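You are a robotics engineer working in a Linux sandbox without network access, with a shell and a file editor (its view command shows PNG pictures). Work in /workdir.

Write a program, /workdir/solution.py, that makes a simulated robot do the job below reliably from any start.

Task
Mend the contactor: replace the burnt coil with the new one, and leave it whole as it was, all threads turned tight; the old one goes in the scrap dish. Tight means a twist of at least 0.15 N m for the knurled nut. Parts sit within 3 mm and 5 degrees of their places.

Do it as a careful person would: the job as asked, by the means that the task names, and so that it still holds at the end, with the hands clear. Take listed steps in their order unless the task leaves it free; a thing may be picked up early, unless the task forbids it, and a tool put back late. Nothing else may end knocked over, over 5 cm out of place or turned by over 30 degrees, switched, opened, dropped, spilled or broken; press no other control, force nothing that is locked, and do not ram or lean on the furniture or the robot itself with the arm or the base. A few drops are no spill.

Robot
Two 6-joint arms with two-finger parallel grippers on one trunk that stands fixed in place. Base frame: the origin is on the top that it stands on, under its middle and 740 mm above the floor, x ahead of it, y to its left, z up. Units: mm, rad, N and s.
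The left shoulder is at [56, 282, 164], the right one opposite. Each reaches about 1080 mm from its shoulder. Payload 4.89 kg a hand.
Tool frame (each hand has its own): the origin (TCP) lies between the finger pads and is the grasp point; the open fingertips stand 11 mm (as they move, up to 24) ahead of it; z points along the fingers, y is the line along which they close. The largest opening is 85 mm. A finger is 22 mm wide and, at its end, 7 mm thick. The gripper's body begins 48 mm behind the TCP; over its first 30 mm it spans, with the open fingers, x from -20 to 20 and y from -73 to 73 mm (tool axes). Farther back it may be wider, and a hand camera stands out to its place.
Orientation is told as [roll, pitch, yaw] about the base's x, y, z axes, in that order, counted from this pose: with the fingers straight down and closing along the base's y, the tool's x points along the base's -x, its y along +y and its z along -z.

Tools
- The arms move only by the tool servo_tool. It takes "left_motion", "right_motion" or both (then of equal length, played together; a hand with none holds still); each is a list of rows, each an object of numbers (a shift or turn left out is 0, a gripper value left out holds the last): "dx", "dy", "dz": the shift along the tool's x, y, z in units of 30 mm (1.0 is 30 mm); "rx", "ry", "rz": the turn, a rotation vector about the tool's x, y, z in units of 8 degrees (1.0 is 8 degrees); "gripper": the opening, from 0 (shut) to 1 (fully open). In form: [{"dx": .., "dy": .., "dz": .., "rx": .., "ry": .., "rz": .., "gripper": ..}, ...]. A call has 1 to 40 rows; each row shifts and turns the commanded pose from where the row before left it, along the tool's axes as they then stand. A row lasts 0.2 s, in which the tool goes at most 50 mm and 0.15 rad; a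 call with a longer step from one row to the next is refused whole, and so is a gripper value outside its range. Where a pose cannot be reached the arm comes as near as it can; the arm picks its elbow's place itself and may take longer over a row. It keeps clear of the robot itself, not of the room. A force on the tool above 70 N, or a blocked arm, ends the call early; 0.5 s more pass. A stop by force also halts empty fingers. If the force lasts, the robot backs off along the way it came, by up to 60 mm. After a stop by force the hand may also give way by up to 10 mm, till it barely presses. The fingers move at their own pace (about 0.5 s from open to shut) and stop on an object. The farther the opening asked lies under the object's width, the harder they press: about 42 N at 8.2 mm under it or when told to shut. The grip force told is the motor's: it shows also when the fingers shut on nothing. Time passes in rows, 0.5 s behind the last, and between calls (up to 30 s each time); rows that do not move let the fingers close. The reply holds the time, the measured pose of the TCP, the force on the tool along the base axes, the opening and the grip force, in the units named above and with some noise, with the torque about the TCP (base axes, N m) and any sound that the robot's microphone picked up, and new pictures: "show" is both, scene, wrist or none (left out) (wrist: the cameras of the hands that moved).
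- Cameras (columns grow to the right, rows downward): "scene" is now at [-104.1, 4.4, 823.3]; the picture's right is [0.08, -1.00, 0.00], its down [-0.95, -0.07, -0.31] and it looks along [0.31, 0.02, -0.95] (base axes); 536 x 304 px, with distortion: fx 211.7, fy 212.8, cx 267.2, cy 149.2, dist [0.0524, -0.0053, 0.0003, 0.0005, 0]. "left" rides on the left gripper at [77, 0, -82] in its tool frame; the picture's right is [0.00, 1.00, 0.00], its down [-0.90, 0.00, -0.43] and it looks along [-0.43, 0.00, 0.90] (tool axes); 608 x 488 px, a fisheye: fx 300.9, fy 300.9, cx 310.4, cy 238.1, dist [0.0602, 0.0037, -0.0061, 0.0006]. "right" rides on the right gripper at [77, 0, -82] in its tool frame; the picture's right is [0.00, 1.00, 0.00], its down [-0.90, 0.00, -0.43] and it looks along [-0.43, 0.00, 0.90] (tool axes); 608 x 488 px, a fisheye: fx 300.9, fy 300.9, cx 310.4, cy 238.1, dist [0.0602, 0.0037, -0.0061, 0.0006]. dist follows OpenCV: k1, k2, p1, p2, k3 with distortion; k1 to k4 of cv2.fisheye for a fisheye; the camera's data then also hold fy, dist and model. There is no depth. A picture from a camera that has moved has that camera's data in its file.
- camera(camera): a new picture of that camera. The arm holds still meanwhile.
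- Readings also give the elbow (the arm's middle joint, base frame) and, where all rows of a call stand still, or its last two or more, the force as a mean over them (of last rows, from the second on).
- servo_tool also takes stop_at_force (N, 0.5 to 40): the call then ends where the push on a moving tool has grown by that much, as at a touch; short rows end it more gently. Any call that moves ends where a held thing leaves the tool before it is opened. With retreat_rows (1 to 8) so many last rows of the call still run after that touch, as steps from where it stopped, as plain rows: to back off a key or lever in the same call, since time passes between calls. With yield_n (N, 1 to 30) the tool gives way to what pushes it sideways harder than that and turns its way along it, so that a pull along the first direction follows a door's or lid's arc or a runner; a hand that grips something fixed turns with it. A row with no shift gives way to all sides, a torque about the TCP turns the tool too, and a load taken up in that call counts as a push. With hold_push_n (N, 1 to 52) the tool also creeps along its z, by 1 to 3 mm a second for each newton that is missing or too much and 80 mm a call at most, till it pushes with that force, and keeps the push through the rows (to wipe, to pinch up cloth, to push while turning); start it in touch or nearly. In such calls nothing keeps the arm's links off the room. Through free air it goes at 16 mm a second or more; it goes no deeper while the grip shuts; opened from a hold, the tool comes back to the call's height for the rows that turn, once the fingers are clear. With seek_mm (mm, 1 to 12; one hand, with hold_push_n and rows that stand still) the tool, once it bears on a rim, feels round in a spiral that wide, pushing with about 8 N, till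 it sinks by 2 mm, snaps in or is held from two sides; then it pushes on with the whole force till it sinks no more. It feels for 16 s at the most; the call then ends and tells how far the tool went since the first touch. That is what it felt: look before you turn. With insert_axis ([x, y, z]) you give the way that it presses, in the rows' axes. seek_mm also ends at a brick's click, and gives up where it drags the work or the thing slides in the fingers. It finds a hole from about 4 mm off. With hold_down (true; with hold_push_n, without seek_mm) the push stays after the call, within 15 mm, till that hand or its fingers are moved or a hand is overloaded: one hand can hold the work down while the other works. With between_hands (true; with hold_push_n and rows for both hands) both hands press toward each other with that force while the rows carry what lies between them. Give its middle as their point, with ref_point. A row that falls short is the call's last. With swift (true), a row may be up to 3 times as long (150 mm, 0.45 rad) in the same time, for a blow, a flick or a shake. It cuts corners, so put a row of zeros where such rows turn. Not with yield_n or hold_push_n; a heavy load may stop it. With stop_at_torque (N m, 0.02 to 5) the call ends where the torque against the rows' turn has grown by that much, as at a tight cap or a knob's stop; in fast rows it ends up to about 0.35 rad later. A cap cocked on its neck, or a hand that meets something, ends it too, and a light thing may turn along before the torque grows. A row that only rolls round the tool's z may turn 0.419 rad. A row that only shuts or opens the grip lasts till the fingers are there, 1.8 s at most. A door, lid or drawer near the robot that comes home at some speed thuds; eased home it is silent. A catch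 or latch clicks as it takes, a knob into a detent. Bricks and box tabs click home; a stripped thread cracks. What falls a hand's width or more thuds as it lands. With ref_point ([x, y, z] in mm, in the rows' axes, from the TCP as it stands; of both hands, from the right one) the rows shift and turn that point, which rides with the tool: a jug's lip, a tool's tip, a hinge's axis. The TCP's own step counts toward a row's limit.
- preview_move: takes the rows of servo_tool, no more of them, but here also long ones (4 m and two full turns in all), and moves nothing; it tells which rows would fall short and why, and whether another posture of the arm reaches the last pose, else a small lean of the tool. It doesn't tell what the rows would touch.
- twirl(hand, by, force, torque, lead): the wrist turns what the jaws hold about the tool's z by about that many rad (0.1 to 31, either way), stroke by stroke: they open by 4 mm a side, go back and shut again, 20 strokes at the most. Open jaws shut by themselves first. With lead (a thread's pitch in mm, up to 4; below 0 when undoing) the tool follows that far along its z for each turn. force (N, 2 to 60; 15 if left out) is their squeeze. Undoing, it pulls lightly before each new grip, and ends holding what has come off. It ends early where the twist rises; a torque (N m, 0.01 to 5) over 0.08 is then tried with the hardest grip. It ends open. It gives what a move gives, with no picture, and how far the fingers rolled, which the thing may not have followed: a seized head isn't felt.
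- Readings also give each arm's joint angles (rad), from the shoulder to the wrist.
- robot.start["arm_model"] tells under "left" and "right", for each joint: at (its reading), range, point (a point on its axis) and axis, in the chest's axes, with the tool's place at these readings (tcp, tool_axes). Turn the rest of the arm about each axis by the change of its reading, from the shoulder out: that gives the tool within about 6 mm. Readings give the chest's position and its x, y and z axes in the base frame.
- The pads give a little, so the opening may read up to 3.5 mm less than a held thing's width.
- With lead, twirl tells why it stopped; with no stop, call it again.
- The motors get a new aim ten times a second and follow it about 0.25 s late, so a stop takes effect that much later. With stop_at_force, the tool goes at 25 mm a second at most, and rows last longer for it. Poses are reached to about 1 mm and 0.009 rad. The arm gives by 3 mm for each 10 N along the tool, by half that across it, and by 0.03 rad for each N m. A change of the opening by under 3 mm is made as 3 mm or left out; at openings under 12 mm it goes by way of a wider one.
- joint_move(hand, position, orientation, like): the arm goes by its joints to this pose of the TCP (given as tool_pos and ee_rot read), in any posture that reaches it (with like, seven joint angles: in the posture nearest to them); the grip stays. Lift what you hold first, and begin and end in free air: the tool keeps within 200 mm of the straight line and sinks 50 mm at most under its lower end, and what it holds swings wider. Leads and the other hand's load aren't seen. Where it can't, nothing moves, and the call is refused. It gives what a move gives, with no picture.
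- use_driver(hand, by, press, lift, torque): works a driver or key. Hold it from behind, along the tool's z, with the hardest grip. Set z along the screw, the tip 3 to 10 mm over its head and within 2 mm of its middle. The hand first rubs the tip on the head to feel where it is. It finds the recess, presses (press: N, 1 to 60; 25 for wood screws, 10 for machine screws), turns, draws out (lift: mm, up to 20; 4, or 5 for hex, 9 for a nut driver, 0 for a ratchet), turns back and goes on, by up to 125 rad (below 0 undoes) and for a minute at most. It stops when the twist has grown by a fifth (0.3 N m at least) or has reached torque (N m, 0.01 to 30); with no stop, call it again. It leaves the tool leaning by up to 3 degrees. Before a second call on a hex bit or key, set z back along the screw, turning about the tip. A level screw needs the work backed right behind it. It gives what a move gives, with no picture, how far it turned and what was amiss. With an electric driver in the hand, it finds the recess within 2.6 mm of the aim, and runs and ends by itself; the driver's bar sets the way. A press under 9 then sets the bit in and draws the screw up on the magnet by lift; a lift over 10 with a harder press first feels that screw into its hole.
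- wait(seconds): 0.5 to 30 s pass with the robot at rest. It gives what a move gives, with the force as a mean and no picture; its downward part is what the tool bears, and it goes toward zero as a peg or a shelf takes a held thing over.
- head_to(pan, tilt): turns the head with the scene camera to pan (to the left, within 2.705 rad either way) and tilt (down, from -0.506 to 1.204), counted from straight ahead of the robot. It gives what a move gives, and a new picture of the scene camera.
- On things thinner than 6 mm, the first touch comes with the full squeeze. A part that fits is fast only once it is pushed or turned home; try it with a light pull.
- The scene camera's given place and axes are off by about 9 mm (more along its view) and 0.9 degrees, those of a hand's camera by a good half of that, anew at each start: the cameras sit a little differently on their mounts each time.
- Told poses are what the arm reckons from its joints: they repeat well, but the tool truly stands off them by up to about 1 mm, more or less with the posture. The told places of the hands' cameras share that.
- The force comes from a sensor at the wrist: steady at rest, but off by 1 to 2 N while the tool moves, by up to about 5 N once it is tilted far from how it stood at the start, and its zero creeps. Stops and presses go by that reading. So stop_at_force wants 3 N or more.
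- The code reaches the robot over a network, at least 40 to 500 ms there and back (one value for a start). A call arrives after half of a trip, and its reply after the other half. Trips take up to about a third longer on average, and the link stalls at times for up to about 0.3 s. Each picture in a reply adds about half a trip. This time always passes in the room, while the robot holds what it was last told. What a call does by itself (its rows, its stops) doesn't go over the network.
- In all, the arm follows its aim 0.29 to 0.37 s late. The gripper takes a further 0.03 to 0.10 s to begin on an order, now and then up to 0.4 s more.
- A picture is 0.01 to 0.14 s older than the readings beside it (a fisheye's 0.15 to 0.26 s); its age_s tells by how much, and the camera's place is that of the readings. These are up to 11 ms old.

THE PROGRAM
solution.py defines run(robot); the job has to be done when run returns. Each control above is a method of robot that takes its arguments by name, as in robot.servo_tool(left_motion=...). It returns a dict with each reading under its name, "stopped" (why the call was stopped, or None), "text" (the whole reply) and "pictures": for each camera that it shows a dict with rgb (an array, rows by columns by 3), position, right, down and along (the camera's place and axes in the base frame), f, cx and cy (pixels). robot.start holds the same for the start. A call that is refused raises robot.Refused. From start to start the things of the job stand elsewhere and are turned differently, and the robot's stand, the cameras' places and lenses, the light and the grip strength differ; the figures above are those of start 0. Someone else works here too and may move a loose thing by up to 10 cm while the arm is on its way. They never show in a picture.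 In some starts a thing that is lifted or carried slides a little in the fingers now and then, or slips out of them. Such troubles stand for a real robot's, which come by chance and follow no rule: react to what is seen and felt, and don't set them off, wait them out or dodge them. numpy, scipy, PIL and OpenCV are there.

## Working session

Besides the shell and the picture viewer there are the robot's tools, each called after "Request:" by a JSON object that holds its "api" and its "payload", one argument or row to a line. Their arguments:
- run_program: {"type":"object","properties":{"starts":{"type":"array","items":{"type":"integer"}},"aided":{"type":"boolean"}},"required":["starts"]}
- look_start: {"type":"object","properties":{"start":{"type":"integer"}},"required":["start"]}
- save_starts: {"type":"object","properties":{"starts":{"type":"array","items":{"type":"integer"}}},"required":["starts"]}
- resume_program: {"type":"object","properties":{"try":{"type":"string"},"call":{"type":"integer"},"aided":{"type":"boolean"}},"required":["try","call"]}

Start 0 reads:
time_s: 0.0
left_tool_pos: [490.3, 272.9, 305.5]
left_ee_rot: [-0.002, -0.002, 0.0]
left_wrist_force: [0.1, -0.1, 0.0]
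left_torque: [0.01, 0.02, 0.01]
left_width: 85.1
left_finger_force: 0.0
left_joint angles: [0.03, -0.133, 0.0, 1.799, 1.669, 1.569, 0.03]
left_elbow: [4.1, 414.8, 585.1]
right_tool_pos: [513.6, -225.4, 306.1]
right_ee_rot: [0.0, 0.0, -0.002]
right_wrist_force: [0.0, 0.0, -0.1]
right_torque: [0.01, 0.0, 0.01]
right_width: 85.1
right_finger_force: 0.0
right_joint angles: [0.131, -0.035, 0.0, 1.709, 1.676, 1.571, 0.131]
right_elbow: [44.0, -415.0, 589.0]
chest position: [-0.0, 0.1, 164.0]
chest axes: [[1.0, -0.0002, 0.0], [0.0002, 1.0, 0.0], [0.0, 0.0, 1.0]]
head pan, tilt: [0.079, 1.25]
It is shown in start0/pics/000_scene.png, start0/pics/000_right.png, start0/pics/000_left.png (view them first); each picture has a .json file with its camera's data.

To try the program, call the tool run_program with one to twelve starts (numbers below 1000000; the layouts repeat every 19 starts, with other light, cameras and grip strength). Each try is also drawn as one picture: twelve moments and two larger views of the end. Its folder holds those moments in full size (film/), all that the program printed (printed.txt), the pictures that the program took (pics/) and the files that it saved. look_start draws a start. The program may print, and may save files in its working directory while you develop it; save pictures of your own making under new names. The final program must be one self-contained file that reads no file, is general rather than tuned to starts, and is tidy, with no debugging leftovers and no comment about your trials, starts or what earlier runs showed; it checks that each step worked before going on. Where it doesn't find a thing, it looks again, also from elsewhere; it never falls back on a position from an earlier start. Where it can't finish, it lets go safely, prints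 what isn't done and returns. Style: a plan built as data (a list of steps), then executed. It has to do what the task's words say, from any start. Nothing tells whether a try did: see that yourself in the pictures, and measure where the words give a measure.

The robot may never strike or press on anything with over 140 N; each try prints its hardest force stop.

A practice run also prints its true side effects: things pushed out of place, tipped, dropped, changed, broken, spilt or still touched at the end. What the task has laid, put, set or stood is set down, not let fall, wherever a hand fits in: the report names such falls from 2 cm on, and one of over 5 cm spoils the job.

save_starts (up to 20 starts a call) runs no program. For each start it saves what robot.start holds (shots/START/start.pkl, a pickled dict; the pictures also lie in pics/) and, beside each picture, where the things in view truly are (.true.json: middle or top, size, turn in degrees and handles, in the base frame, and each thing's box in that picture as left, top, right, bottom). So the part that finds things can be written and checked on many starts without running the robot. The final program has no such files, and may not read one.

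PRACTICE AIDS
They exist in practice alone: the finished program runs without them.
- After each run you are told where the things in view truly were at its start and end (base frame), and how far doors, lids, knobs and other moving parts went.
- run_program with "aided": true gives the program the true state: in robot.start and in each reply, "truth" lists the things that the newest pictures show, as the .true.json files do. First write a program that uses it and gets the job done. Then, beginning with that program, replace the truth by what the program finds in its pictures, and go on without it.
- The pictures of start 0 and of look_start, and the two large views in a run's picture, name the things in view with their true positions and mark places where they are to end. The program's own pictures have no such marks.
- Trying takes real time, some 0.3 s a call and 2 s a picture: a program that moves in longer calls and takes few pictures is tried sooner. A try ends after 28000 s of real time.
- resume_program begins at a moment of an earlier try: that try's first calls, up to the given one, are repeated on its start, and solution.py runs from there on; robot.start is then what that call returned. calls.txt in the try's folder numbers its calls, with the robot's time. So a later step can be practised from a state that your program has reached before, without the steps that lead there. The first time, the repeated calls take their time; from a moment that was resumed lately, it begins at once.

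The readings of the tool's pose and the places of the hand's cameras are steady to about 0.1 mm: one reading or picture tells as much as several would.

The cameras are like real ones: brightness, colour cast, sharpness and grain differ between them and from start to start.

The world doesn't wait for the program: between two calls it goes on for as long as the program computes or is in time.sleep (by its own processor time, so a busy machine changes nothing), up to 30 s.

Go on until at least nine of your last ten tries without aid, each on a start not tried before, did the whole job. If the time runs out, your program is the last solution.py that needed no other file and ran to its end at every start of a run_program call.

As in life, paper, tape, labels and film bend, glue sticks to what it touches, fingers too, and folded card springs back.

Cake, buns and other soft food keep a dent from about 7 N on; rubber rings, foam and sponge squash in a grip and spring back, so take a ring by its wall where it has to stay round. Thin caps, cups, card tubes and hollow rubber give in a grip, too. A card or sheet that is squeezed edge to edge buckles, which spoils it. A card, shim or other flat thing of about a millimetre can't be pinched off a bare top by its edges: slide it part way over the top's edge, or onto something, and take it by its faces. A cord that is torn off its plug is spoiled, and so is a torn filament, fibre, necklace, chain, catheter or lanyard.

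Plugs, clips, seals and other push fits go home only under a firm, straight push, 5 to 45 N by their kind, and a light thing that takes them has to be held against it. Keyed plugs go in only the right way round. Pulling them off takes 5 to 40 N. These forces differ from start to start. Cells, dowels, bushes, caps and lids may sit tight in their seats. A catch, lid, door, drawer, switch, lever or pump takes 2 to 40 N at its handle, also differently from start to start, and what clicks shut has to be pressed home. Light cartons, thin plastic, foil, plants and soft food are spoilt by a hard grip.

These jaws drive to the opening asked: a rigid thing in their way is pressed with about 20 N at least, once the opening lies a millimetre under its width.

```bash
cd /workdir; ls -laR . | head -50; cat start0/pics/*.json; nproc; free -g; python3 -V; pip list 2>/dev/null | head -50
```

```text
.:
total 16
drwxr-xr-x  4 agent agent 4096 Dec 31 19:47 .
drwxr-xr-x 22 root  root  4096 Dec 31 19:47 ..
drwxr-xr-x  2 agent agent 4096 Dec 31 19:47 pics
drwxr-xr-x  3 agent agent 4096 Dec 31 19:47 start0

./pics:
total 8
drwxr-xr-x 2 agent agent 4096 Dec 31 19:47 .
drwxr-xr-x 4 agent agent 4096 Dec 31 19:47 ..

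./start0:
total 12
drwxr-xr-x 3 agent agent 4096 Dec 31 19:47 .
drwxr-xr-x 4 agent agent 4096 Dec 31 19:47 ..
drwxr-xr-x 2 agent agent 4096 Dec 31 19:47 pics

./start0/pics:
total 876
drwxr-xr-x 2 agent agent   4096 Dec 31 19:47 .
drwxr-xr-x 3 agent agent   4096 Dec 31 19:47 ..
-rw-r--r-- 1 agent agent    266 Jan  1  1970 000_left.json
-rw-r--r-- 1 agent agent 319008 Jan  1  1970 000_left.png
-rw-r--r-- 1 agent agent    269 Jan  1  1970 000_right.json
-rw-r--r-- 1 agent agent 332884 Jan  1  1970 000_right.png
-rw-r--r-- 1 agent agent    272 Jan  1  1970 000_scene.json
-rw-r--r-- 1 agent agent 217922 Jan  1  1970 000_scene.png
{"position": [412.9, 273.6, 386.1], "right": [-0.0015, 1.0, -0.0007], "down": [0.9016, 0.0016, 0.4326], "along": [0.4326, 0.0, -0.9016], "f": 300.9, "cx": 310.4, "cy": 238.1, "fy": 300.9, "dist": [0.0602, 0.0037, -0.0061, 0.0006], "model": "fisheye", "age_s": 0.183}{"position": [437.1, -225.2, 386.9], "right": [-0.0003, 1.0, 0.001], "down": [0.9023, -0.0001, 0.4313], "along": [0.4313, 0.0011, -0.9023], "f": 300.9, "cx": 310.4, "cy": 238.1, "fy": 300.9, "dist": [0.0602, 0.0037, -0.0061, 0.0006], "model": "fisheye", "age_s": 0.185}{"position": [-104.1, 4.4, 823.3], "right": [0.0783, -0.9969, 0.0], "down": [-0.9462, -0.0743, -0.3148], "along": [0.3139, 0.0247, -0.9491], "f": 211.7, "cx": 267.2, "cy": 149.2, "fy": 212.8, "dist": [0.0524, -0.0053, 0.0003, 0.0005, 0], "model": "radial", "age_s": 0.042}2
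               total        used        free      shared  buff/cache   available
Mem:               3           0           3           0           0           3
Swap:              0           0           0
Python 3.13.15
```

View /workdir/start0/pics/000_scene.png

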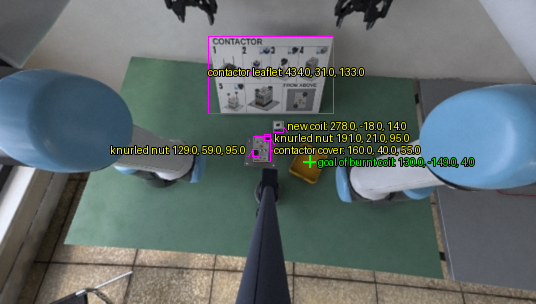

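View /workdir/start0/pics/000_right.png

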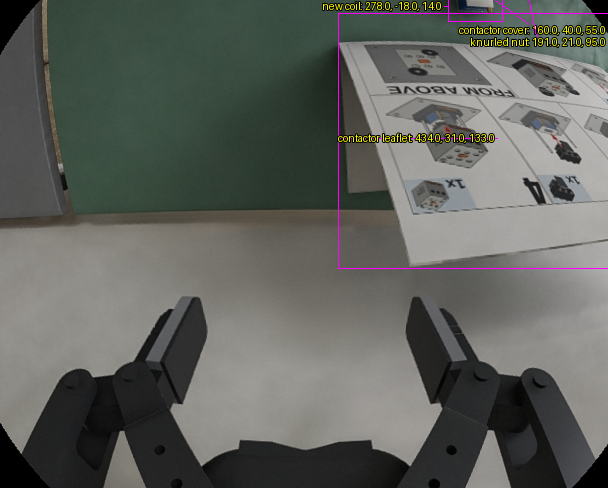

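View /workdir/start0/pics/000_left.png

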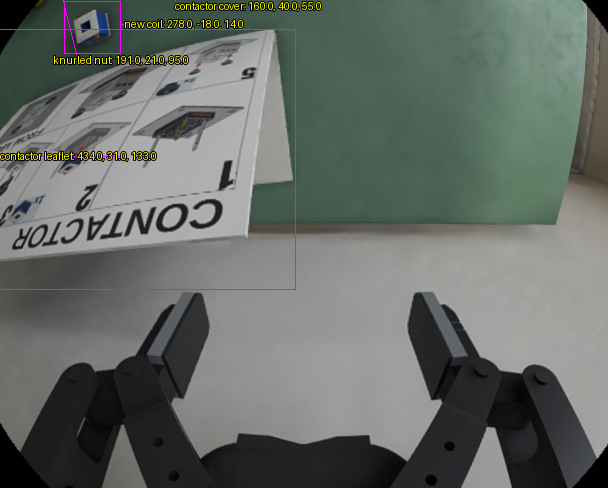

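Request:
{"api": "save_starts", "payload": {
  "starts": [0,1,2,3,4,5,6,7,8,9,10,11,12,13,14,15,16,17,18]
}}

```text
shots/0: start.pkl, pics/000_scene.true.json, pics/000_right.true.json, pics/000_left.true.json
shots/1: start.pkl, pics/000_scene.true.json, pics/000_right.true.json, pics/000_left.true.json
shots/2: start.pkl, pics/000_scene.true.json, pics/000_right.true.json, pics/000_left.true.json
shots/3: start.pkl, pics/000_scene.true.json, pics/000_right.true.json, pics/000_left.true.json
shots/4: start.pkl, pics/000_scene.true.json, pics/000_right.true.json, pics/000_left.true.json
shots/5: start.pkl, pics/000_scene.true.json, pics/000_right.true.json, pics/000_left.true.json
shots/6: start.pkl, pics/000_scene.true.json, pics/000_right.true.json, pics/000_left.true.json
shots/7: start.pkl, pics/000_scene.true.json, pics/000_right.true.json, pics/000_left.true.json
shots/8: start.pkl, pics/000_scene.true.json, pics/000_right.true.json, pics/000_left.true.json
shots/9: start.pkl, pics/000_scene.true.json, pics/000_right.true.json, pics/000_left.true.json
shots/10: start.pkl, pics/000_scene.true.json, pics/000_right.true.json, pics/000_left.true.json
shots/11: start.pkl, pics/000_scene.true.json, pics/000_right.true.json, pics/000_left.true.json
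shots/12: start.pkl, pics/000_scene.true.json, pics/000_right.true.json, pics/000_left.true.json
shots/13: start.pkl, pics/000_scene.true.json, pics/000_right.true.json, pics/000_left.true.json
shots/14: start.pkl, pics/000_scene.true.json, pics/000_right.true.json, pics/000_left.true.json
shots/15: start.pkl, pics/000_scene.true.json, pics/000_right.true.json, pics/000_left.true.json
shots/16: start.pkl, pics/000_scene.true.json, pics/000_right.true.json, pics/000_left.true.json
shots/17: start.pkl, pics/000_scene.true.json, pics/000_right.true.json, pics/000_left.true.json
shots/18: start.pkl, pics/000_scene.true.json, pics/000_right.true.json, pics/000_left.true.json
```

Request:
{"api": "look_start", "payload": {
  "start": 1
}}

```text
time_s: 0.0
left_tool_pos: [548.0, 120.0, 353.4]
left_ee_rot: [0.0, 0.0, 0.0]
left_wrist_force: [-0.3, 0.2, 0.3]
left_torque: [-0.02, -0.05, 0.0]
left_width: 85.3
left_finger_force: 0.1
left_joint angles: [0.316, 0.154, 0.0, 1.388, 1.541, 1.571, 0.314]
left_elbow: [120.1, 393.0, 584.2]
right_tool_pos: [554.2, -333.6, 322.5]
right_ee_rot: [0.002, -0.002, -0.002]
right_wrist_force: [-0.1, -0.3, 0.0]
right_torque: [0.04, -0.02, 0.0]
right_width: 85.3
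right_finger_force: 0.0
right_joint angles: [-0.098, -0.019, 0.0, 1.653, 1.635, 1.569, -0.096]
right_elbow: [51.9, -412.0, 589.0]
chest position: [-0.1, 0.1, 163.8]
chest axes: [[1.0, 0.0, 0.0], [0.0, 1.0, 0.0], [0.0, 0.0, 1.0]]
head pan, tilt: [-0.609, 1.201]
pictures: runs/002_start1/pics/000_scene.png, runs/002_start1/pics/000_right.png, runs/002_start1/pics/000_left.png
```

```bash
cd /workdir; ls shots/0 shots/0/pics; cat shots/0/pics/000_scene.true.json; echo; python3 -c "
import pickle
d=pickle.load(open('shots/0/start.pkl','rb'))
for k,v in d.items():
    if k=='pictures':
        for n,p in v.items(): print(n,{a:(b if a!='rgb' else b.shape) for a,b in p.items()})
    else: print(k,repr(v))
"; python3 -c "import cv2,scipy,numpy;print(cv2.__version__,scipy.__version__,numpy.__version__)"; python3 -c "import matplotlib"; python3 -c "import torch"; python3 -c "import sklearn"; which gcc g++ cc
```

```text
shots/0:
pics
start.pkl

shots/0/pics:
000_left.json
000_left.png
000_left.true.json
000_right.json
000_right.png
000_right.true.json
000_scene.json
000_scene.png
000_scene.true.json
{"time_s": 0.0, "things": [{"name": "new coil", "centre": [278.0, -18.0, 14.0], "size": [38.0, 46.0, 28.0], "yaw": 99.0, "tilt": 0, "foot_top_z": [0.0, 28.0], "box": [273, 121, 283, 132]}, {"name": "contactor cover", "centre": [160.0, 40.0, 55.0], "size": [56.0, 80.0, 62.0], "yaw": -90.0, "tilt": 0, "foot_top_z": [24.0, 86.0], "box": [253, 136, 270, 161]}, {"name": "knurled nut", "centre": [129.0, 59.0, 95.0], "size": [24.0, 24.0, 18.0], "yaw": -90.0, "tilt": 0, "foot_top_z": [86.0, 104.0], "box": [252, 149, 259, 156]}, {"name": "knurled nut", "centre": [191.0, 21.0, 95.0], "size": [24.0, 24.0, 18.0], "yaw": -90.0, "tilt": 0, "foot_top_z": [86.0, 104.0], "box": [264, 134, 270, 140]},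 {"name": "con scrap", "top": [130.0, -149.0, 4.0], "size": [124.0, 104.0], "yaw": 156.0}, {"name": "contactor leaflet", "centre": [434.0, 31.0, 133.0], "size": [420.0, 193.0, 265.0], "yaw": -85.0, "tilt": 0, "foot_top_z": [0.0, 265.0], "box": [208, 36, 333, 113]}]}
stopped None
text 'time_s: 0.0\nleft_tool_pos: [490.3, 272.9, 305.5]\nleft_ee_rot: [-0.002, -0.002, 0.0]\nleft_wrist_force: [0.1, -0.1, 0.0]\nleft_torque: [0.01, 0.02, 0.01]\nleft_width: 85.1\nleft_finger_force: 0.0\nleft_joint angles: [0.03, -0.133, 0.0, 1.799, 1.669, 1.569, 0.03]\nleft_elbow: [4.1, 414.8, 585.1]\nright_tool_pos: [513.6, -225.4, 306.1]\nright_ee_rot: [0.0, 0.0, -0.002]\nright_wrist_force: [0.0, 0.0, -0.1]\nright_torque: [0.01, 0.0, 0.01]\nright_width: 85.1\nright_finger_force: 0.0\nright_joint angles: [0.131, -0.035, 0.0, 1.709, 1.676, 1.571, 0.131]\nright_elbow: [44.0, -415.0, 589.0]\nchest position: [-0.0, 0.1, 164.0]\nchest axes: [[1.0, -0.0002, 0.0], [0.0002, 1.0, 0.0], [0.0, 0.0, 1.0]]\nhead pan, tilt: [0.079, 1.25]'
time_s 0.0
left_tool_pos [490.3, 272.9, 305.5]
left_ee_rot [-0.002, -0.002, 0.0]
left_wrist_force [0.1, -0.1, 0.0]
left_torque [0.01, 0.02, 0.01]
left_width 85.1
left_finger_force 0.0
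left_joint angles [0.03, -0.133, 0.0, 1.799, 1.669, 1.569, 0.03]
left_elbow [4.1, 414.8, 585.1]
right_tool_pos [513.6, -225.4, 306.1]
right_ee_rot [0.0, 0.0, -0.002]
right_wrist_force [0.0, 0.0, -0.1]
right_torque [0.01, 0.0, 0.01]
right_width 85.1
right_finger_force 0.0
right_joint angles [0.131, -0.035, 0.0, 1.709, 1.676, 1.571, 0.131]
right_elbow [44.0, -415.0, 589.0]
chest position [-0.0, 0.1, 164.0]
chest axes [[1.0, -0.0002, 0.0], [0.0002, 1.0, 0.0], [0.0, 0.0, 1.0]]
head pan, tilt [0.079, 1.25]
scene {'position': array([-104.1,    4.4,  823.3]), 'right': array([ 0.0783, -0.9969,  0.    ]), 'down': array([-0.9462, -0.0743, -0.3148]), 'along': array([ 0.3139,  0.0247, -0.9491]), 'f': 211.7, 'cx': 267.2, 'cy': 149.2, 'fy': 212.8, 'dist': array([ 0.0524, -0.0053,  0.0003,  0.0005,  0.    ]), 'model': 'radial', 'age_s': 0.042, 'rgb': (304, 536, 3)}
right {'position': array([ 437.1, -225.2,  386.9]), 'right': array([-3.e-04,  1.e+00,  1.e-03]), 'down': array([ 9.023e-01, -1.000e-04,  4.313e-01]), 'along': array([ 0.4313,  0.0011, -0.9023]), 'f': 300.9, 'cx': 310.4, 'cy': 238.1, 'fy': 300.9, 'dist': array([ 0.0602,  0.0037, -0.0061,  0.0006]), 'model': 'fisheye', 'age_s': 0.185, 'rgb': (488, 608, 3)}
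left {'position': array([412.9, 273.6, 386.1]), 'right': array([-1.5e-03,  1.0e+00, -7.0e-04]), 'down': array([0.9016, 0.0016, 0.4326]), 'along': array([ 0.4326,  0.    , -0.9016]), 'f': 300.9, 'cx': 310.4, 'cy': 238.1, 'fy': 300.9, 'dist': array([ 0.0602,  0.0037, -0.0061,  0.0006]), 'model': 'fisheye', 'age_s': 0.183, 'rgb': (488, 608, 3)}
arm_model {'left': {'at': [0.02897, -0.13265, 0.00017, 1.80031, 1.66941, 1.56992, 0.0295], 'range': [[-2.96706, 2.96706], [-1.65806, 1.95477], [0.0, 0.0], [0.03491, 2.86234], [-1.15192, 4.76475], [-2.96706, 2.96706], [-3.05433, 3.05433]], 'point': [[60.0, 420.0, 0.0], [56.0, 282.1, 0.0], [56.0, 282.1, 0.0], [3.6, 414.6, 421.3], [393.6, 403.3, 383.4], [389.9, 276.4, 383.4], [490.1, 273.4, 283.6]], 'axis': [[0.0, 0.0, -1.0], [0.029, 0.9996, 0.0], [0.0, 0.0, 0.0], [0.029, 0.9996, 0.0], [-0.029, -0.9996, 0.0], [0.9996, -0.029, 0.0018], [-0.0018, 0.0009, 1.0]], 'slides': [False, False, False, False, False, False, False], 'tcp': [490.3, 273.2, 141.6], 'tool_axes': [[-1.0, -0.0005, -0.0018], [-0.0005, 1.0, -0.0009], [0.0018, -0.0009, -1.0]]}, 'right': {'at': [0.13003, -0.03473, 0.0, 1.70938, 1.67482, 1.56992, 0.1309], 'range': [[-2.96706, 2.96706], [-1.65806, 1.95477], [0.0, 0.0], [0.03491, 2.86234], [-1.15192, 4.76475], [-2.96706, 2.96706], [-3.05433, 3.05433]], 'point': [[60.0, -420.0, 0.0], [42.1, -283.2, 0.0], [42.1, -283.2, 0.0], [44.5, -415.0, 424.8], [431.1, -364.4, 384.1], [414.6, -238.5, 384.1], [513.8, -225.4, 284.2]], 'axis': [[0.0, 0.0, 1.0], [-0.1297, 0.9916, 0.0], [0.0, 0.0, 0.0], [-0.1297, 0.9916, 0.0], [0.1297, -0.9916, 0.0], [-0.9916, -0.1297, -0.0002], [0.0001, 0.0008, -1.0]], 'slides': [False, False, False, False, False, False, False], 'tcp': [513.8, -225.3, 142.1], 'tool_axes': [[-1.0, 0.0009, -0.0001], [0.0009, 1.0, 0.0008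], [0.0001, 0.0008, -1.0]]}}
4.12.0 1.16.1 2.3.5Traceback (most recent call last):
  File "<string>", line 1, in <module>
    import matplotlib
ModuleNotFoundError: No module named 'matplotlib'
Traceback (most recent call last):
  File "<string>", line 1, in <module>
    import torch
ModuleNotFoundError: No module named 'torch'
Traceback (most recent call last):
  File "<string>", line 1, in <module>
    import sklearn
ModuleNotFoundError: No module named 'sklearn'
which: no gcc in (/usr/local/sbin:/usr/local/bin:/usr/sbin:/usr/bin:/sbin:/bin)
which: no g++ in (/usr/local/sbin:/usr/local/bin:/usr/sbin:/usr/bin:/sbin:/bin)
which: no cc in (/usr/local/sbin:/usr/local/bin:/usr/sbin:/usr/bin:/sbin:/bin)
```

```bash
cd /workdir; python3 -c "
import json,pickle
for s in range(19):
    t=json.load(open(f'shots/{s}/pics/000_scene.true.json'))
    d=pickle.load(open(f'shots/{s}/start.pkl','rb'))
    print(s,d['left_tool_pos'],d['right_tool_pos'],d['pictures']['scene']['position'],d['pictures']['scene']['rgb'].shape,d['pictures']['left']['rgb'].shape,d['pictures']['left']['f'],d['pictures']['left'].get('model'))
    for o in (t if isinstance(t,list) else t.get('things',t)): print('    ',o)
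"
```

```text
0 [490.3, 272.9, 305.5] [513.6, -225.4, 306.1] [-104.1    4.4  823.3] (304, 536, 3) (488, 608, 3) 300.9 fisheye
     {'name': 'new coil', 'centre': [278.0, -18.0, 14.0], 'size': [38.0, 46.0, 28.0], 'yaw': 99.0, 'tilt': 0, 'foot_top_z': [0.0, 28.0], 'box': [273, 121, 283, 132]}
     {'name': 'contactor cover', 'centre': [160.0, 40.0, 55.0], 'size': [56.0, 80.0, 62.0], 'yaw': -90.0, 'tilt': 0, 'foot_top_z': [24.0, 86.0], 'box': [253, 136, 270, 161]}
     {'name': 'knurled nut', 'centre': [129.0, 59.0, 95.0], 'size': [24.0, 24.0, 18.0], 'yaw': -90.0, 'tilt': 0, 'foot_top_z': [86.0, 104.0], 'box': [252, 149, 259, 156]}
     {'name': 'knurled nut', 'centre': [191.0, 21.0, 95.0], 'size': [24.0, 24.0, 18.0], 'yaw': -90.0, 'tilt': 0, 'foot_top_z': [86.0, 104.0], 'box': [264, 134, 270, 140]}
     {'name': 'con scrap', 'top': [130.0, -149.0, 4.0], 'size': [124.0, 104.0], 'yaw': 156.0}
     {'name': 'contactor leaflet', 'centre': [434.0, 31.0, 133.0], 'size': [420.0, 193.0, 265.0], 'yaw': -85.0, 'tilt': 0, 'foot_top_z': [0.0, 265.0], 'box': [208, 36, 333, 113]}
1 [548.0, 120.0, 353.4] [554.2, -333.6, 322.5] [-110.4  -34.7  826.3] (304, 536, 3) (488, 608, 3) 300.9 fisheye
     {'name': 'new coil', 'centre': [104.0, 15.0, 14.0], 'size': [38.0, 46.0, 28.0], 'yaw': 96.0, 'tilt': 0, 'foot_top_z': [0.0, 28.0], 'box': [218, 187, 232, 200]}
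     {'name': 'contactor cover', 'centre': [260.0, -10.0, 55.0], 'size': [56.0, 80.0, 62.0], 'yaw': -90.0, 'tilt': 0, 'foot_top_z': [24.0, 86.0], 'box': [194, 140, 221, 168]}
     {'name': 'knurled nut', 'centre': [229.0, 9.0, 95.0], 'size': [24.0, 24.0, 18.0], 'yaw': -90.0, 'tilt': 0, 'foot_top_z': [86.0, 104.0], 'box': [200, 155, 208, 162]}
     {'name': 'knurled nut', 'centre': [291.0, -29.0, 95.0], 'size': [24.0, 24.0, 18.0], 'yaw': -90.0, 'tilt': 0, 'foot_top_z': [86.0, 104.0], 'box': [201, 136, 208, 143]}
     {'name': 'con scrap', 'top': [265.0, -249.0, 4.0], 'size': [124.0, 104.0], 'yaw': 116.0}
     {'name': 'contactor leaflet', 'centre': [498.0, -3.0, 133.0], 'size': [420.0, 193.0, 265.0], 'yaw': -81.0, 'tilt': 0, 'foot_top_z': [0.0, 265.0], 'box': [74, 24, 235, 163]}
     {'name': 'scrap dish', 'centre': [265.0, -249.0, 14.0], 'size': [130.0, 110.0, 28.0], 'yaw': 116.0, 'tilt': 0, 'foot_top_z': [0.0, 28.0], 'box': [242, 106, 280, 144]}
2 [449.5, 335.9, 363.6] [463.5, -103.1, 338.7] [-85.9  -8.5 837.9] (304, 536, 3) (488, 608, 3) 300.9 fisheye
     {'name': 'new coil', 'centre': [66.0, 117.0, 14.0], 'size': [38.0, 46.0, 28.0], 'yaw': -18.0, 'tilt': 0, 'foot_top_z': [0.0, 28.0], 'box': [211, 231, 227, 247]}
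     {'name': 'contactor cover', 'centre': [160.0, 40.0, 55.0], 'size': [56.0, 80.0, 62.0], 'yaw': -90.0, 'tilt': 0, 'foot_top_z': [24.0, 86.0], 'box': [231, 191, 249, 220]}
     {'name': 'knurled nut', 'centre': [129.0, 59.0, 95.0], 'size': [24.0, 24.0, 18.0], 'yaw': -90.0, 'tilt': 0, 'foot_top_z': [86.0, 104.0], 'box': [230, 207, 238, 215]}
     {'name': 'knurled nut', 'centre': [191.0, 21.0, 95.0], 'size': [24.0, 24.0, 18.0], 'yaw': -90.0, 'tilt': 0, 'foot_top_z': [86.0, 104.0], 'box': [240, 188, 247, 195]}
     {'name': 'con scrap', 'top': [105.0, -154.0, 4.0], 'size': [124.0, 104.0], 'yaw': -46.0}
     {'name': 'contactor leaflet', 'centre': [373.0, 161.0, 133.0], 'size': [420.0, 193.0, 265.0], 'yaw': -99.0, 'tilt': 0, 'foot_top_z': [0.0, 265.0], 'box': [133, 107, 261, 187]}
3 [587.7, 394.1, 324.8] [545.2, -129.0, 335.9] [-97.1   2.4 827.9] (304, 536, 3) (488, 608, 3) 300.9 fisheye
     {'name': 'new coil', 'centre': [156.0, -18.0, 14.0], 'size': [38.0, 46.0, 28.0], 'yaw': -32.0, 'tilt': 0, 'foot_top_z': [0.0, 28.0], 'box': [269, 167, 285, 183]}
     {'name': 'contactor cover', 'centre': [260.0, 90.0, 55.0], 'size': [56.0, 80.0, 62.0], 'yaw': -90.0, 'tilt': 0, 'foot_top_z': [24.0, 86.0], 'box': [238, 128, 256, 156]}
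     {'name': 'knurled nut', 'centre': [229.0, 109.0, 95.0], 'size': [24.0, 24.0, 18.0], 'yaw': -90.0, 'tilt': 0, 'foot_top_z': [86.0, 104.0], 'box': [236, 141, 243, 148]}
     {'name': 'knurled nut', 'centre': [291.0, 71.0, 95.0], 'size': [24.0, 24.0, 18.0], 'yaw': -90.0, 'tilt': 0, 'foot_top_z': [86.0, 104.0], 'box': [249, 125, 256, 133]}
     {'name': 'con scrap', 'top': [290.0, -67.0, 4.0], 'size': [124.0, 104.0], 'yaw': -119.0}
     {'name': 'contactor leaflet', 'centre': [533.0, 115.0, 133.0], 'size': [420.0, 193.0, 265.0], 'yaw': -92.0, 'tilt': 0, 'foot_top_z': [0.0, 265.0], 'box': [179, 16, 309, 111]}
     {'name': 'scrap dish', 'centre': [290.0, -67.0, 14.0], 'size': [130.0, 110.0, 28.0], 'yaw': -119.0, 'tilt': 0, 'foot_top_z': [0.0, 28.0], 'box': [270, 121, 314, 162]}
4 [467.8, 81.7, 379.0] [633.0, -334.7, 334.9] [-95.2 -16.8 831.1] (304, 536, 3) (488, 608, 3) 300.9 fisheye
     {'name': 'new coil', 'centre': [178.0, -120.0, 14.0], 'size': [38.0, 46.0, 28.0], 'yaw': -160.0, 'tilt': 0, 'foot_top_z': [0.0, 28.0], 'box': [267, 161, 277, 173]}
     {'name': 'contactor cover', 'centre': [260.0, -10.0, 55.0], 'size': [56.0, 80.0, 62.0], 'yaw': -90.0, 'tilt': 0, 'foot_top_z': [24.0, 86.0], 'box': [237, 143, 254, 165]}
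     {'name': 'knurled nut', 'centre': [229.0, 9.0, 95.0], 'size': [24.0, 24.0, 18.0], 'yaw': -90.0, 'tilt': 0, 'foot_top_z': [86.0, 104.0], 'box': [239, 154, 244, 159]}
     {'name': 'knurled nut', 'centre': [291.0, -29.0, 95.0], 'size': [24.0, 24.0, 18.0], 'yaw': -90.0, 'tilt': 0, 'foot_top_z': [86.0, 104.0], 'box': [245, 140, 250, 145]}
     {'name': 'con scrap', 'top': [340.0, -178.0, 4.0], 'size': [124.0, 104.0], 'yaw': -106.0}
     {'name': 'contactor leaflet', 'centre': [554.0, -112.0, 133.0], 'size': [420.0, 193.0, 265.0], 'yaw': -91.0, 'tilt': 0, 'foot_top_z': [0.0, 265.0], 'box': [200, 52, 295, 128]}
5 [514.7, 223.6, 294.7] [529.7, -184.0, 323.4] [-109.2  -32.8  826.3] (304, 536, 3) (488, 608, 3) 300.9 fisheye
     {'name': 'new coil', 'centre': [173.0, -32.0, 14.0], 'size': [38.0, 46.0, 28.0], 'yaw': 43.0, 'tilt': 0, 'foot_top_z': [0.0, 28.0], 'box': [220, 162, 235, 176]}
     {'name': 'contactor cover', 'centre': [310.0, 40.0, 55.0], 'size': [56.0, 80.0, 62.0], 'yaw': -90.0, 'tilt': 0, 'foot_top_z': [24.0, 86.0], 'box': [175, 132, 204, 161]}
     {'name': 'knurled nut', 'centre': [279.0, 59.0, 95.0], 'size': [24.0, 24.0, 18.0], 'yaw': -90.0, 'tilt': 0, 'foot_top_z': [86.0, 104.0], 'box': [180, 147, 188, 155]}
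     {'name': 'knurled nut', 'centre': [341.0, 21.0, 95.0], 'size': [24.0, 24.0, 18.0], 'yaw': -90.0, 'tilt': 0, 'foot_top_z': [86.0, 104.0], 'box': [183, 128, 191, 135]}
     {'name': 'con scrap', 'top': [341.0, -227.0, 4.0], 'size': [124.0, 104.0], 'yaw': -101.0}
     {'name': 'contactor leaflet', 'centre': [595.0, 18.0, 133.0], 'size': [420.0, 193.0, 265.0], 'yaw': -93.0, 'tilt': 0, 'foot_top_z': [0.0, 265.0], 'box': [55, 3, 224, 134]}
     {'name': 'scrap dish', 'centre': [341.0, -227.0, 14.0], 'size': [130.0, 110.0, 28.0], 'yaw': -101.0, 'tilt': 0, 'foot_top_z': [0.0, 28.0], 'box': [231, 93, 270, 127]}
6 [562.7, 389.4, 323.3] [545.4, -132.4, 290.2] [-100.8   13.3  826.4] (304, 536, 3) (488, 608, 3) 300.9 fisheye
     {'name': 'new coil', 'centre': [133.0, 45.0, 14.0], 'size': [38.0, 46.0, 28.0], 'yaw': -22.0, 'tilt': 0, 'foot_top_z': [0.0, 28.0], 'box': [262, 160, 276, 174]}
     {'name': 'contactor cover', 'centre': [260.0, 90.0, 55.0], 'size': [56.0, 80.0, 62.0], 'yaw': -90.0, 'tilt': 0, 'foot_top_z': [24.0, 86.0], 'box': [255, 117, 274, 144]}
     {'name': 'knurled nut', 'centre': [229.0, 109.0, 95.0], 'size': [24.0, 24.0, 18.0], 'yaw': -90.0, 'tilt': 0, 'foot_top_z': [86.0, 104.0], 'box': [255, 129, 262, 136]}
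     {'name': 'knurled nut', 'centre': [291.0, 71.0, 95.0], 'size': [24.0, 24.0, 18.0], 'yaw': -90.0, 'tilt': 0, 'foot_top_z': [86.0, 104.0], 'box': [269, 117, 275, 123]}
     {'name': 'con scrap', 'top': [287.0, -64.0, 4.0], 'size': [124.0, 104.0], 'yaw': -15.0}
     {'name': 'contactor leaflet', 'centre': [532.0, 45.0, 133.0], 'size': [420.0, 193.0, 265.0], 'yaw': -98.0, 'tilt': 0, 'foot_top_z': [0.0, 265.0], 'box': [237, 8, 361, 117]}
     {'name': 'scrap dish', 'centre': [287.0, -64.0, 14.0], 'size': [130.0, 110.0, 28.0], 'yaw': -15.0, 'tilt': 0, 'foot_top_z': [0.0, 28.0], 'box': [285, 119, 321, 156]}
7 [533.6, 172.3, 341.4] [536.5, -164.4, 382.0] [-103.6  -18.6  825.5] (304, 536, 3) (488, 608, 3) 300.9 fisheye
     {'name': 'new coil', 'centre': [87.0, -13.0, 14.0], 'size': [38.0, 46.0, 28.0], 'yaw': 83.0, 'tilt': 0, 'foot_top_z': [0.0, 28.0], 'box': [240, 175, 252, 184]}
     {'name': 'contactor cover', 'centre': [210.0, 40.0, 55.0], 'size': [56.0, 80.0, 62.0], 'yaw': -90.0, 'tilt': 0, 'foot_top_z': [24.0, 86.0], 'box': [211, 138, 234, 167]}
     {'name': 'knurled nut', 'centre': [179.0, 59.0, 95.0], 'size': [24.0, 24.0, 18.0], 'yaw': -90.0, 'tilt': 0, 'foot_top_z': [86.0, 104.0], 'box': [213, 153, 220, 160]}
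     {'name': 'knurled nut', 'centre': [241.0, 21.0, 95.0], 'size': [24.0, 24.0, 18.0], 'yaw': -90.0, 'tilt': 0, 'foot_top_z': [86.0, 104.0], 'box': [220, 134, 228, 141]}
     {'name': 'con scrap', 'top': [257.0, -219.0, 4.0], 'size': [124.0, 104.0], 'yaw': -99.0}
     {'name': 'contactor leaflet', 'centre': [489.0, 83.0, 133.0], 'size': [420.0, 193.0, 265.0], 'yaw': -96.0, 'tilt': 0, 'foot_top_z': [0.0, 265.0], 'box': [103, 27, 251, 128]}
8 [660.5, 334.5, 312.3] [605.7, -194.2, 292.4] [-92.  -34.4 839.7] (304, 536, 3) (488, 608, 3) 300.9 fisheye
     {'name': 'new coil', 'centre': [150.0, -71.0, 14.0], 'size': [38.0, 46.0, 28.0], 'yaw': -57.0, 'tilt': 0, 'foot_top_z': [0.0, 28.0], 'box': [240, 208, 256, 224]}
     {'name': 'contactor cover', 'centre': [310.0, 90.0, 55.0], 'size': [56.0, 80.0, 62.0], 'yaw': -90.0, 'tilt': 0, 'foot_top_z': [24.0, 86.0], 'box': [175, 180, 202, 210]}
     {'name': 'knurled nut', 'centre': [279.0, 109.0, 95.0], 'size': [24.0, 24.0, 18.0], 'yaw': -90.0, 'tilt': 0, 'foot_top_z': [86.0, 104.0], 'box': [179, 196, 186, 203]}
     {'name': 'knurled nut', 'centre': [341.0, 71.0, 95.0], 'size': [24.0, 24.0, 18.0], 'yaw': -90.0, 'tilt': 0, 'foot_top_z': [86.0, 104.0], 'box': [184, 176, 192, 183]}
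     {'name': 'con scrap', 'top': [338.0, -129.0, 4.0], 'size': [124.0, 104.0], 'yaw': -152.0}
     {'name': 'contactor leaflet', 'centre': [569.0, 111.0, 133.0], 'size': [420.0, 193.0, 265.0], 'yaw': -88.0, 'tilt': 0, 'foot_top_z': [0.0, 265.0], 'box': [68, 76, 224, 191]}
     {'name': 'scrap dish', 'centre': [338.0, -129.0, 14.0], 'size': [130.0, 110.0, 28.0], 'yaw': -152.0, 'tilt': 0, 'foot_top_z': [0.0, 28.0], 'box': [222, 150, 262, 187]}
9 [568.2, 233.8, 286.5] [538.7, -156.2, 371.2] [-107.   -37.2  829.3] (304, 536, 3) (488, 608, 3) 300.9 fisheye
     {'name': 'new coil', 'centre': [83.0, 65.0, 14.0], 'size': [38.0, 46.0, 28.0], 'yaw': -10.0, 'tilt': 0, 'foot_top_z': [0.0, 28.0], 'box': [207, 212, 222, 228]}
     {'name': 'contactor cover', 'centre': [210.0, 40.0, 55.0], 'size': [56.0, 80.0, 62.0], 'yaw': -90.0, 'tilt': 0, 'foot_top_z': [24.0, 86.0], 'box': [187, 170, 216, 199]}
     {'name': 'knurled nut', 'centre': [179.0, 59.0, 95.0], 'size': [24.0, 24.0, 18.0], 'yaw': -90.0, 'tilt': 0, 'foot_top_z': [86.0, 104.0], 'box': [193, 187, 201, 195]}
     {'name': 'knurled nut', 'centre': [241.0, 21.0, 95.0], 'size': [24.0, 24.0, 18.0], 'yaw': -90.0, 'tilt': 0, 'foot_top_z': [86.0, 104.0], 'box': [195, 166, 202, 173]}
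     {'name': 'con scrap', 'top': [243.0, -193.0, 4.0], 'size': [124.0, 104.0], 'yaw': -76.0}
     {'name': 'contactor leaflet', 'centre': [480.0, 33.0, 133.0], 'size': [420.0, 193.0, 265.0], 'yaw': -92.0, 'tilt': 0, 'foot_top_z': [0.0, 265.0], 'box': [64, 54, 231, 180]}
10 [618.6, 310.9, 298.6] [518.3, -214.1, 333.4] [-96.3   7.3 828.9] (304, 536, 3) (488, 608, 3) 300.9 fisheye
     {'name': 'new coil', 'centre': [176.0, 99.0, 14.0], 'size': [38.0, 46.0, 28.0], 'yaw': 176.0, 'tilt': 0, 'foot_top_z': [0.0, 28.0], 'box': [248, 157, 259, 169]}
     {'name': 'contactor cover', 'centre': [260.0, 40.0, 55.0], 'size': [56.0, 80.0, 62.0], 'yaw': -90.0, 'tilt': 0, 'foot_top_z': [24.0, 86.0], 'box': [262, 131, 277, 155]}
     {'name': 'knurled nut', 'centre': [229.0, 59.0, 95.0], 'size': [24.0, 24.0, 18.0], 'yaw': -90.0, 'tilt': 0, 'foot_top_z': [86.0, 104.0], 'box': [261, 142, 267, 148]}
     {'name': 'knurled nut', 'centre': [291.0, 21.0, 95.0], 'size': [24.0, 24.0, 18.0], 'yaw': -90.0, 'tilt': 0, 'foot_top_z': [86.0, 104.0], 'box': [272, 130, 277, 135]}
     {'name': 'con scrap', 'top': [307.0, -140.0, 4.0], 'size': [124.0, 104.0], 'yaw': -94.0}
     {'name': 'contactor leaflet', 'centre': [535.0, 35.0, 133.0], 'size': [420.0, 193.0, 265.0], 'yaw': -94.0, 'tilt': 0, 'foot_top_z': [0.0, 265.0], 'box': [231, 39, 335, 122]}
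     {'name': 'scrap dish', 'centre': [307.0, -140.0, 14.0], 'size': [130.0, 110.0, 28.0], 'yaw': -94.0, 'tilt': 0, 'foot_top_z': [0.0, 28.0], 'box': [294, 129, 325, 156]}
11 [575.0, 363.8, 348.2] [539.9, -153.0, 319.3] [-101.5   11.7  825.7] (304, 536, 3) (488, 608, 3) 300.9 fisheye
     {'name': 'new coil', 'centre': [102.0, -66.0, 14.0], 'size': [38.0, 46.0, 28.0], 'yaw': 42.0, 'tilt': 0, 'foot_top_z': [0.0, 28.0], 'box': [293, 174, 308, 190]}
     {'name': 'contactor cover', 'centre': [260.0, 90.0, 55.0], 'size': [56.0, 80.0, 62.0], 'yaw': -90.0, 'tilt': 0, 'foot_top_z': [24.0, 86.0], 'box': [254, 111, 275, 142]}
     {'name': 'knurled nut', 'centre': [229.0, 109.0, 95.0], 'size': [24.0, 24.0, 18.0], 'yaw': -90.0, 'tilt': 0, 'foot_top_z': [86.0, 104.0], 'box': [253, 124, 261, 132]}
     {'name': 'knurled nut', 'centre': [291.0, 71.0, 95.0], 'size': [24.0, 24.0, 18.0], 'yaw': -90.0, 'tilt': 0, 'foot_top_z': [86.0, 104.0], 'box': [269, 110, 276, 117]}
     {'name': 'con scrap', 'top': [332.0, -58.0, 4.0], 'size': [124.0, 104.0], 'yaw': -77.0}
     {'name': 'contactor leaflet', 'centre': [537.0, 16.0, 133.0], 'size': [420.0, 193.0, 265.0], 'yaw': -91.0, 'tilt': 0, 'foot_top_z': [0.0, 265.0], 'box': [241, -7, 380, 105]}
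     {'name': 'scrap dish', 'centre': [332.0, -58.0, 14.0], 'size': [130.0, 110.0, 28.0], 'yaw': -77.0, 'tilt': 0, 'foot_top_z': [0.0, 28.0], 'box': [289, 106, 328, 136]}
12 [601.3, 398.1, 316.2] [472.9, -43.2, 303.4] [-9.110e+01 -5.000e-01  8.327e+02] (304, 536, 3) (488, 608, 3) 300.9 fisheye
     {'name': 'new coil', 'centre': [296.0, 229.0, 14.0], 'size': [38.0, 46.0, 28.0], 'yaw': -154.0, 'tilt': 0, 'foot_top_z': [0.0, 28.0], 'box': [213, 150, 224, 162]}
     {'name': 'contactor cover', 'centre': [310.0, 90.0, 55.0], 'size': [56.0, 80.0, 62.0], 'yaw': -90.0, 'tilt': 0, 'foot_top_z': [24.0, 86.0], 'box': [240, 138, 254, 160]}
     {'name': 'knurled nut', 'centre': [279.0, 109.0, 95.0], 'size': [24.0, 24.0, 18.0], 'yaw': -90.0, 'tilt': 0, 'foot_top_z': [86.0, 104.0], 'box': [239, 148, 244, 154]}
     {'name': 'knurled nut', 'centre': [341.0, 71.0, 95.0], 'size': [24.0, 24.0, 18.0], 'yaw': -90.0, 'tilt': 0, 'foot_top_z': [86.0, 104.0], 'box': [248, 136, 254, 141]}
     {'name': 'con scrap', 'top': [311.0, -115.0, 4.0], 'size': [124.0, 104.0], 'yaw': -111.0}
     {'name': 'contactor leaflet', 'centre': [573.0, 148.0, 133.0], 'size': [420.0, 193.0, 265.0], 'yaw': -88.0, 'tilt': 0, 'foot_top_z': [0.0, 265.0], 'box': [183, 61, 280, 127]}
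     {'name': 'scrap dish', 'centre': [311.0, -115.0, 14.0], 'size': [130.0, 110.0, 28.0], 'yaw': -111.0, 'tilt': 0, 'foot_top_z': [0.0, 28.0], 'box': [274, 139, 306, 168]}
13 [465.1, 314.1, 384.6] [536.9, -162.2, 320.5] [-96.6  -6.6 828.6] (304, 536, 3) (488, 608, 3) 300.9 fisheye
     {'name': 'new coil', 'centre': [165.0, -71.0, 14.0], 'size': [38.0, 46.0, 28.0], 'yaw': -59.0, 'tilt': 0, 'foot_top_z': [0.0, 28.0], 'box': [269, 163, 281, 176]}
     {'name': 'contactor cover', 'centre': [260.0, 90.0, 55.0], 'size': [56.0, 80.0, 62.0], 'yaw': -90.0, 'tilt': 0, 'foot_top_z': [24.0, 86.0], 'box': [229, 140, 244, 162]}
     {'name': 'knurled nut', 'centre': [229.0, 109.0, 95.0], 'size': [24.0, 24.0, 18.0], 'yaw': -90.0, 'tilt': 0, 'foot_top_z': [86.0, 104.0], 'box': [228, 151, 233, 156]}
     {'name': 'knurled nut', 'centre': [291.0, 71.0, 95.0], 'size': [24.0, 24.0, 18.0], 'yaw': -90.0, 'tilt': 0, 'foot_top_z': [86.0, 104.0], 'box': [236, 137, 241, 143]}
     {'name': 'con scrap', 'top': [304.0, -123.0, 4.0], 'size': [124.0, 104.0], 'yaw': 15.0}
     {'name': 'contactor leaflet', 'centre': [547.0, 142.0, 133.0], 'size': [420.0, 193.0, 265.0], 'yaw': -88.0, 'tilt': 0, 'foot_top_z': [0.0, 265.0], 'box': [159, 51, 266, 127]}
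     {'name': 'scrap dish', 'centre': [304.0, -123.0, 14.0], 'size': [130.0, 110.0, 28.0], 'yaw': 15.0, 'tilt': 0, 'foot_top_z': [0.0, 28.0], 'box': [266, 126, 297, 157]}
14 [451.2, 406.2, 369.0] [555.7, -77.3, 358.9] [-85.3  -1.8 838.2] (304, 536, 3) (488, 608, 3) 300.9 fisheye
     {'name': 'new coil', 'centre': [130.0, 24.0, 14.0], 'size': [38.0, 46.0, 28.0], 'yaw': 46.0, 'tilt': 0, 'foot_top_z': [0.0, 28.0], 'box': [258, 200, 269, 213]}
     {'name': 'contactor cover', 'centre': [310.0, 140.0, 55.0], 'size': [56.0, 80.0, 62.0], 'yaw': -90.0, 'tilt': 0, 'foot_top_z': [24.0, 86.0], 'box': [230, 156, 245, 178]}
     {'name': 'knurled nut', 'centre': [279.0, 159.0, 95.0], 'size': [24.0, 24.0, 18.0], 'yaw': -90.0, 'tilt': 0, 'foot_top_z': [86.0, 104.0], 'box': [230, 166, 235, 171]}
     {'name': 'knurled nut', 'centre': [341.0, 121.0, 95.0], 'size': [24.0, 24.0, 18.0], 'yaw': -90.0, 'tilt': 0, 'foot_top_z': [86.0, 104.0], 'box': [239, 154, 244, 159]}
     {'name': 'con scrap', 'top': [371.0, -70.0, 4.0], 'size': [124.0, 104.0], 'yaw': -135.0}
     {'name': 'contactor leaflet', 'centre': [593.0, 164.0, 133.0], 'size': [420.0, 193.0, 265.0], 'yaw': -86.0, 'tilt': 0, 'foot_top_z': [0.0, 265.0], 'box': [184, 80, 276, 144]}
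     {'name': 'scrap dish', 'centre': [371.0, -70.0, 14.0], 'size': [130.0, 110.0, 28.0], 'yaw': -135.0, 'tilt': 0, 'foot_top_z': [0.0, 28.0], 'box': [266, 144, 297, 174]}
15 [497.9, 577.0, 305.8] [387.8, -26.4, 371.6] [-104.9  -14.5  823.9] (304, 536, 3) (488, 608, 3) 300.9 fisheye
     {'name': 'new coil', 'centre': [4.0, 91.0, 14.0], 'size': [38.0, 46.0, 28.0], 'yaw': 45.0, 'tilt': 0, 'foot_top_z': [0.0, 28.0], 'box': [218, 195, 234, 213]}
     {'name': 'contactor cover', 'centre': [160.0, 90.0, 55.0], 'size': [56.0, 80.0, 62.0], 'yaw': -90.0, 'tilt': 0, 'foot_top_z': [24.0, 86.0], 'box': [203, 144, 227, 173]}
     {'name': 'knurled nut', 'centre': [129.0, 109.0, 95.0], 'size': [24.0, 24.0, 18.0], 'yaw': -90.0, 'tilt': 0, 'foot_top_z': [86.0, 104.0], 'box': [204, 160, 212, 168]}
     {'name': 'knurled nut', 'centre': [191.0, 71.0, 95.0], 'size': [24.0, 24.0, 18.0], 'yaw': -90.0, 'tilt': 0, 'foot_top_z': [86.0, 104.0], 'box': [212, 140, 220, 148]}
     {'name': 'con scrap', 'top': [169.0, -136.0, 4.0], 'size': [124.0, 104.0], 'yaw': 6.0}
     {'name': 'contactor leaflet', 'centre': [418.0, 76.0, 133.0], 'size': [420.0, 193.0, 265.0], 'yaw': -90.0, 'tilt': 0, 'foot_top_z': [0.0, 265.0], 'box': [110, 22, 266, 135]}
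     {'name': 'scrap dish', 'centre': [169.0, -136.0, 14.0], 'size': [130.0, 110.0, 28.0], 'yaw': 6.0, 'tilt': 0, 'foot_top_z': [0.0, 28.0], 'box': [258, 123, 297, 164]}
16 [606.8, 518.8, 331.3] [551.5, -104.9, 319.1] [-94.5  -6.9 830.2] (304, 536, 3) (488, 608, 3) 300.9 fisheye
     {'name': 'new coil', 'centre': [197.0, 1.0, 14.0], 'size': [38.0, 46.0, 28.0], 'yaw': 24.0, 'tilt': 0, 'foot_top_z': [0.0, 28.0], 'box': [255, 167, 268, 183]}
     {'name': 'contactor cover', 'centre': [310.0, 140.0, 55.0], 'size': [56.0, 80.0, 62.0], 'yaw': -90.0, 'tilt': 0, 'foot_top_z': [24.0, 86.0], 'box': [210, 131, 229, 160]}
     {'name': 'knurled nut', 'centre': [279.0, 159.0, 95.0], 'size': [24.0, 24.0, 18.0], 'yaw': -90.0, 'tilt': 0, 'foot_top_z': [86.0, 104.0], 'box': [208, 144, 216, 152]}
     {'name': 'knurled nut', 'centre': [341.0, 121.0, 95.0], 'size': [24.0, 24.0, 18.0], 'yaw': -90.0, 'tilt': 0, 'foot_top_z': [86.0, 104.0], 'box': [219, 128, 226, 134]}
     {'name': 'con scrap', 'top': [326.0, -127.0, 4.0], 'size': [124.0, 104.0], 'yaw': 111.0}
     {'name': 'scrap dish', 'centre': [326.0, -127.0, 14.0], 'size': [130.0, 110.0, 28.0], 'yaw': 111.0, 'tilt': 0, 'foot_top_z': [0.0, 28.0], 'box': [271, 120, 314, 158]}
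     {'name': 'contactor leaflet', 'centre': [547.0, 208.0, 133.0], 'size': [420.0, 193.0, 265.0], 'yaw': -93.0, 'tilt': 0, 'foot_top_z': [0.0, 265.0], 'box': [119, 33, 255, 124]}
17 [568.3, 424.1, 282.6] [560.3, -26.9, 308.8] [-97.9   1.8 827.4] (304, 536, 3) (488, 608, 3) 300.9 fisheye
     {'name': 'new coil', 'centre': [165.0, 180.0, 14.0], 'size': [38.0, 46.0, 28.0], 'yaw': 38.0, 'tilt': 0, 'foot_top_z': [0.0, 28.0], 'box': [212, 159, 227, 175]}
     {'name': 'contactor cover', 'centre': [260.0, 90.0, 55.0], 'size': [56.0, 80.0, 62.0], 'yaw': -90.0, 'tilt': 0, 'foot_top_z': [24.0, 86.0], 'box': [236, 125, 255, 152]}
     {'name': 'knurled nut', 'centre': [229.0, 109.0, 95.0], 'size': [24.0, 24.0, 18.0], 'yaw': -90.0, 'tilt': 0, 'foot_top_z': [86.0, 104.0], 'box': [235, 138, 242, 145]}
     {'name': 'knurled nut', 'centre': [291.0, 71.0, 95.0], 'size': [24.0, 24.0, 18.0], 'yaw': -90.0, 'tilt': 0, 'foot_top_z': [86.0, 104.0], 'box': [247, 122, 254, 129]}
     {'name': 'con scrap', 'top': [176.0, -125.0, 4.0], 'size': [124.0, 104.0], 'yaw': 176.0}
     {'name': 'contactor leaflet', 'centre': [490.0, 1.0, 133.0], 'size': [420.0, 193.0, 265.0], 'yaw': -95.0, 'tilt': 0, 'foot_top_z': [0.0, 265.0], 'box': [211, 24, 342, 120]}
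18 [435.9, 664.8, 374.9] [385.2, 52.7, 318.4] [-89.6  11.4 834.9] (304, 536, 3) (488, 608, 3) 300.9 fisheye
     {'name': 'new coil', 'centre': [66.0, 158.0, 14.0], 'size': [38.0, 46.0, 28.0], 'yaw': -40.0, 'tilt': 0, 'foot_top_z': [0.0, 28.0], 'box': [230, 199, 244, 213]}
     {'name': 'contactor cover', 'centre': [210.0, 140.0, 55.0], 'size': [56.0, 80.0, 62.0], 'yaw': -90.0, 'tilt': 0, 'foot_top_z': [24.0, 86.0], 'box': [238, 159, 255, 183]}
     {'name': 'knurled nut', 'centre': [179.0, 159.0, 95.0], 'size': [24.0, 24.0, 18.0], 'yaw': -90.0, 'tilt': 0, 'foot_top_z': [86.0, 104.0], 'box': [237, 170, 244, 176]}
     {'name': 'knurled nut', 'centre': [241.0, 121.0, 95.0], 'size': [24.0, 24.0, 18.0], 'yaw': -90.0, 'tilt': 0, 'foot_top_z': [86.0, 104.0], 'box': [249, 159, 255, 164]}
     {'name': 'con scrap', 'top': [184.0, -65.0, 4.0], 'size': [124.0, 104.0], 'yaw': -64.0}
     {'name': 'contactor leaflet', 'centre': [497.0, 101.0, 133.0], 'size': [420.0, 193.0, 265.0], 'yaw': -87.0, 'tilt': 0, 'foot_top_z': [0.0, 265.0], 'box': [219, 76, 317, 145]}
     {'name': 'scrap dish', 'centre': [184.0, -65.0, 14.0], 'size': [130.0, 110.0, 28.0], 'yaw': -64.0, 'tilt': 0, 'foot_top_z': [0.0, 28.0], 'box': [275, 170, 311, 203]}
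```

```bash
cd /workdir; mkdir -p tmp; python3 -c "
import pickle,cv2,numpy as np
ims=[]
for s in range(19):
    d=pickle.load(open(f'shots/{s}/start.pkl','rb'))
    im=d['pictures']['scene']['rgb'][:,:,::-1].copy()
    cv2.putText(im,str(s),(5,20),0,0.7,(0,255,255),2)
    ims.append(im)
ims.append(ims[0]*0)
for k in range(2):
    sub=ims[k*10:k*10+10]+[ims[-1]]*2
    cv2.imwrite(f'tmp/scenes{k}.png',np.vstack([np.hstack(sub[i*3:i*3+3]) for i in range(4)]))
"
```

```text
(no output)
```

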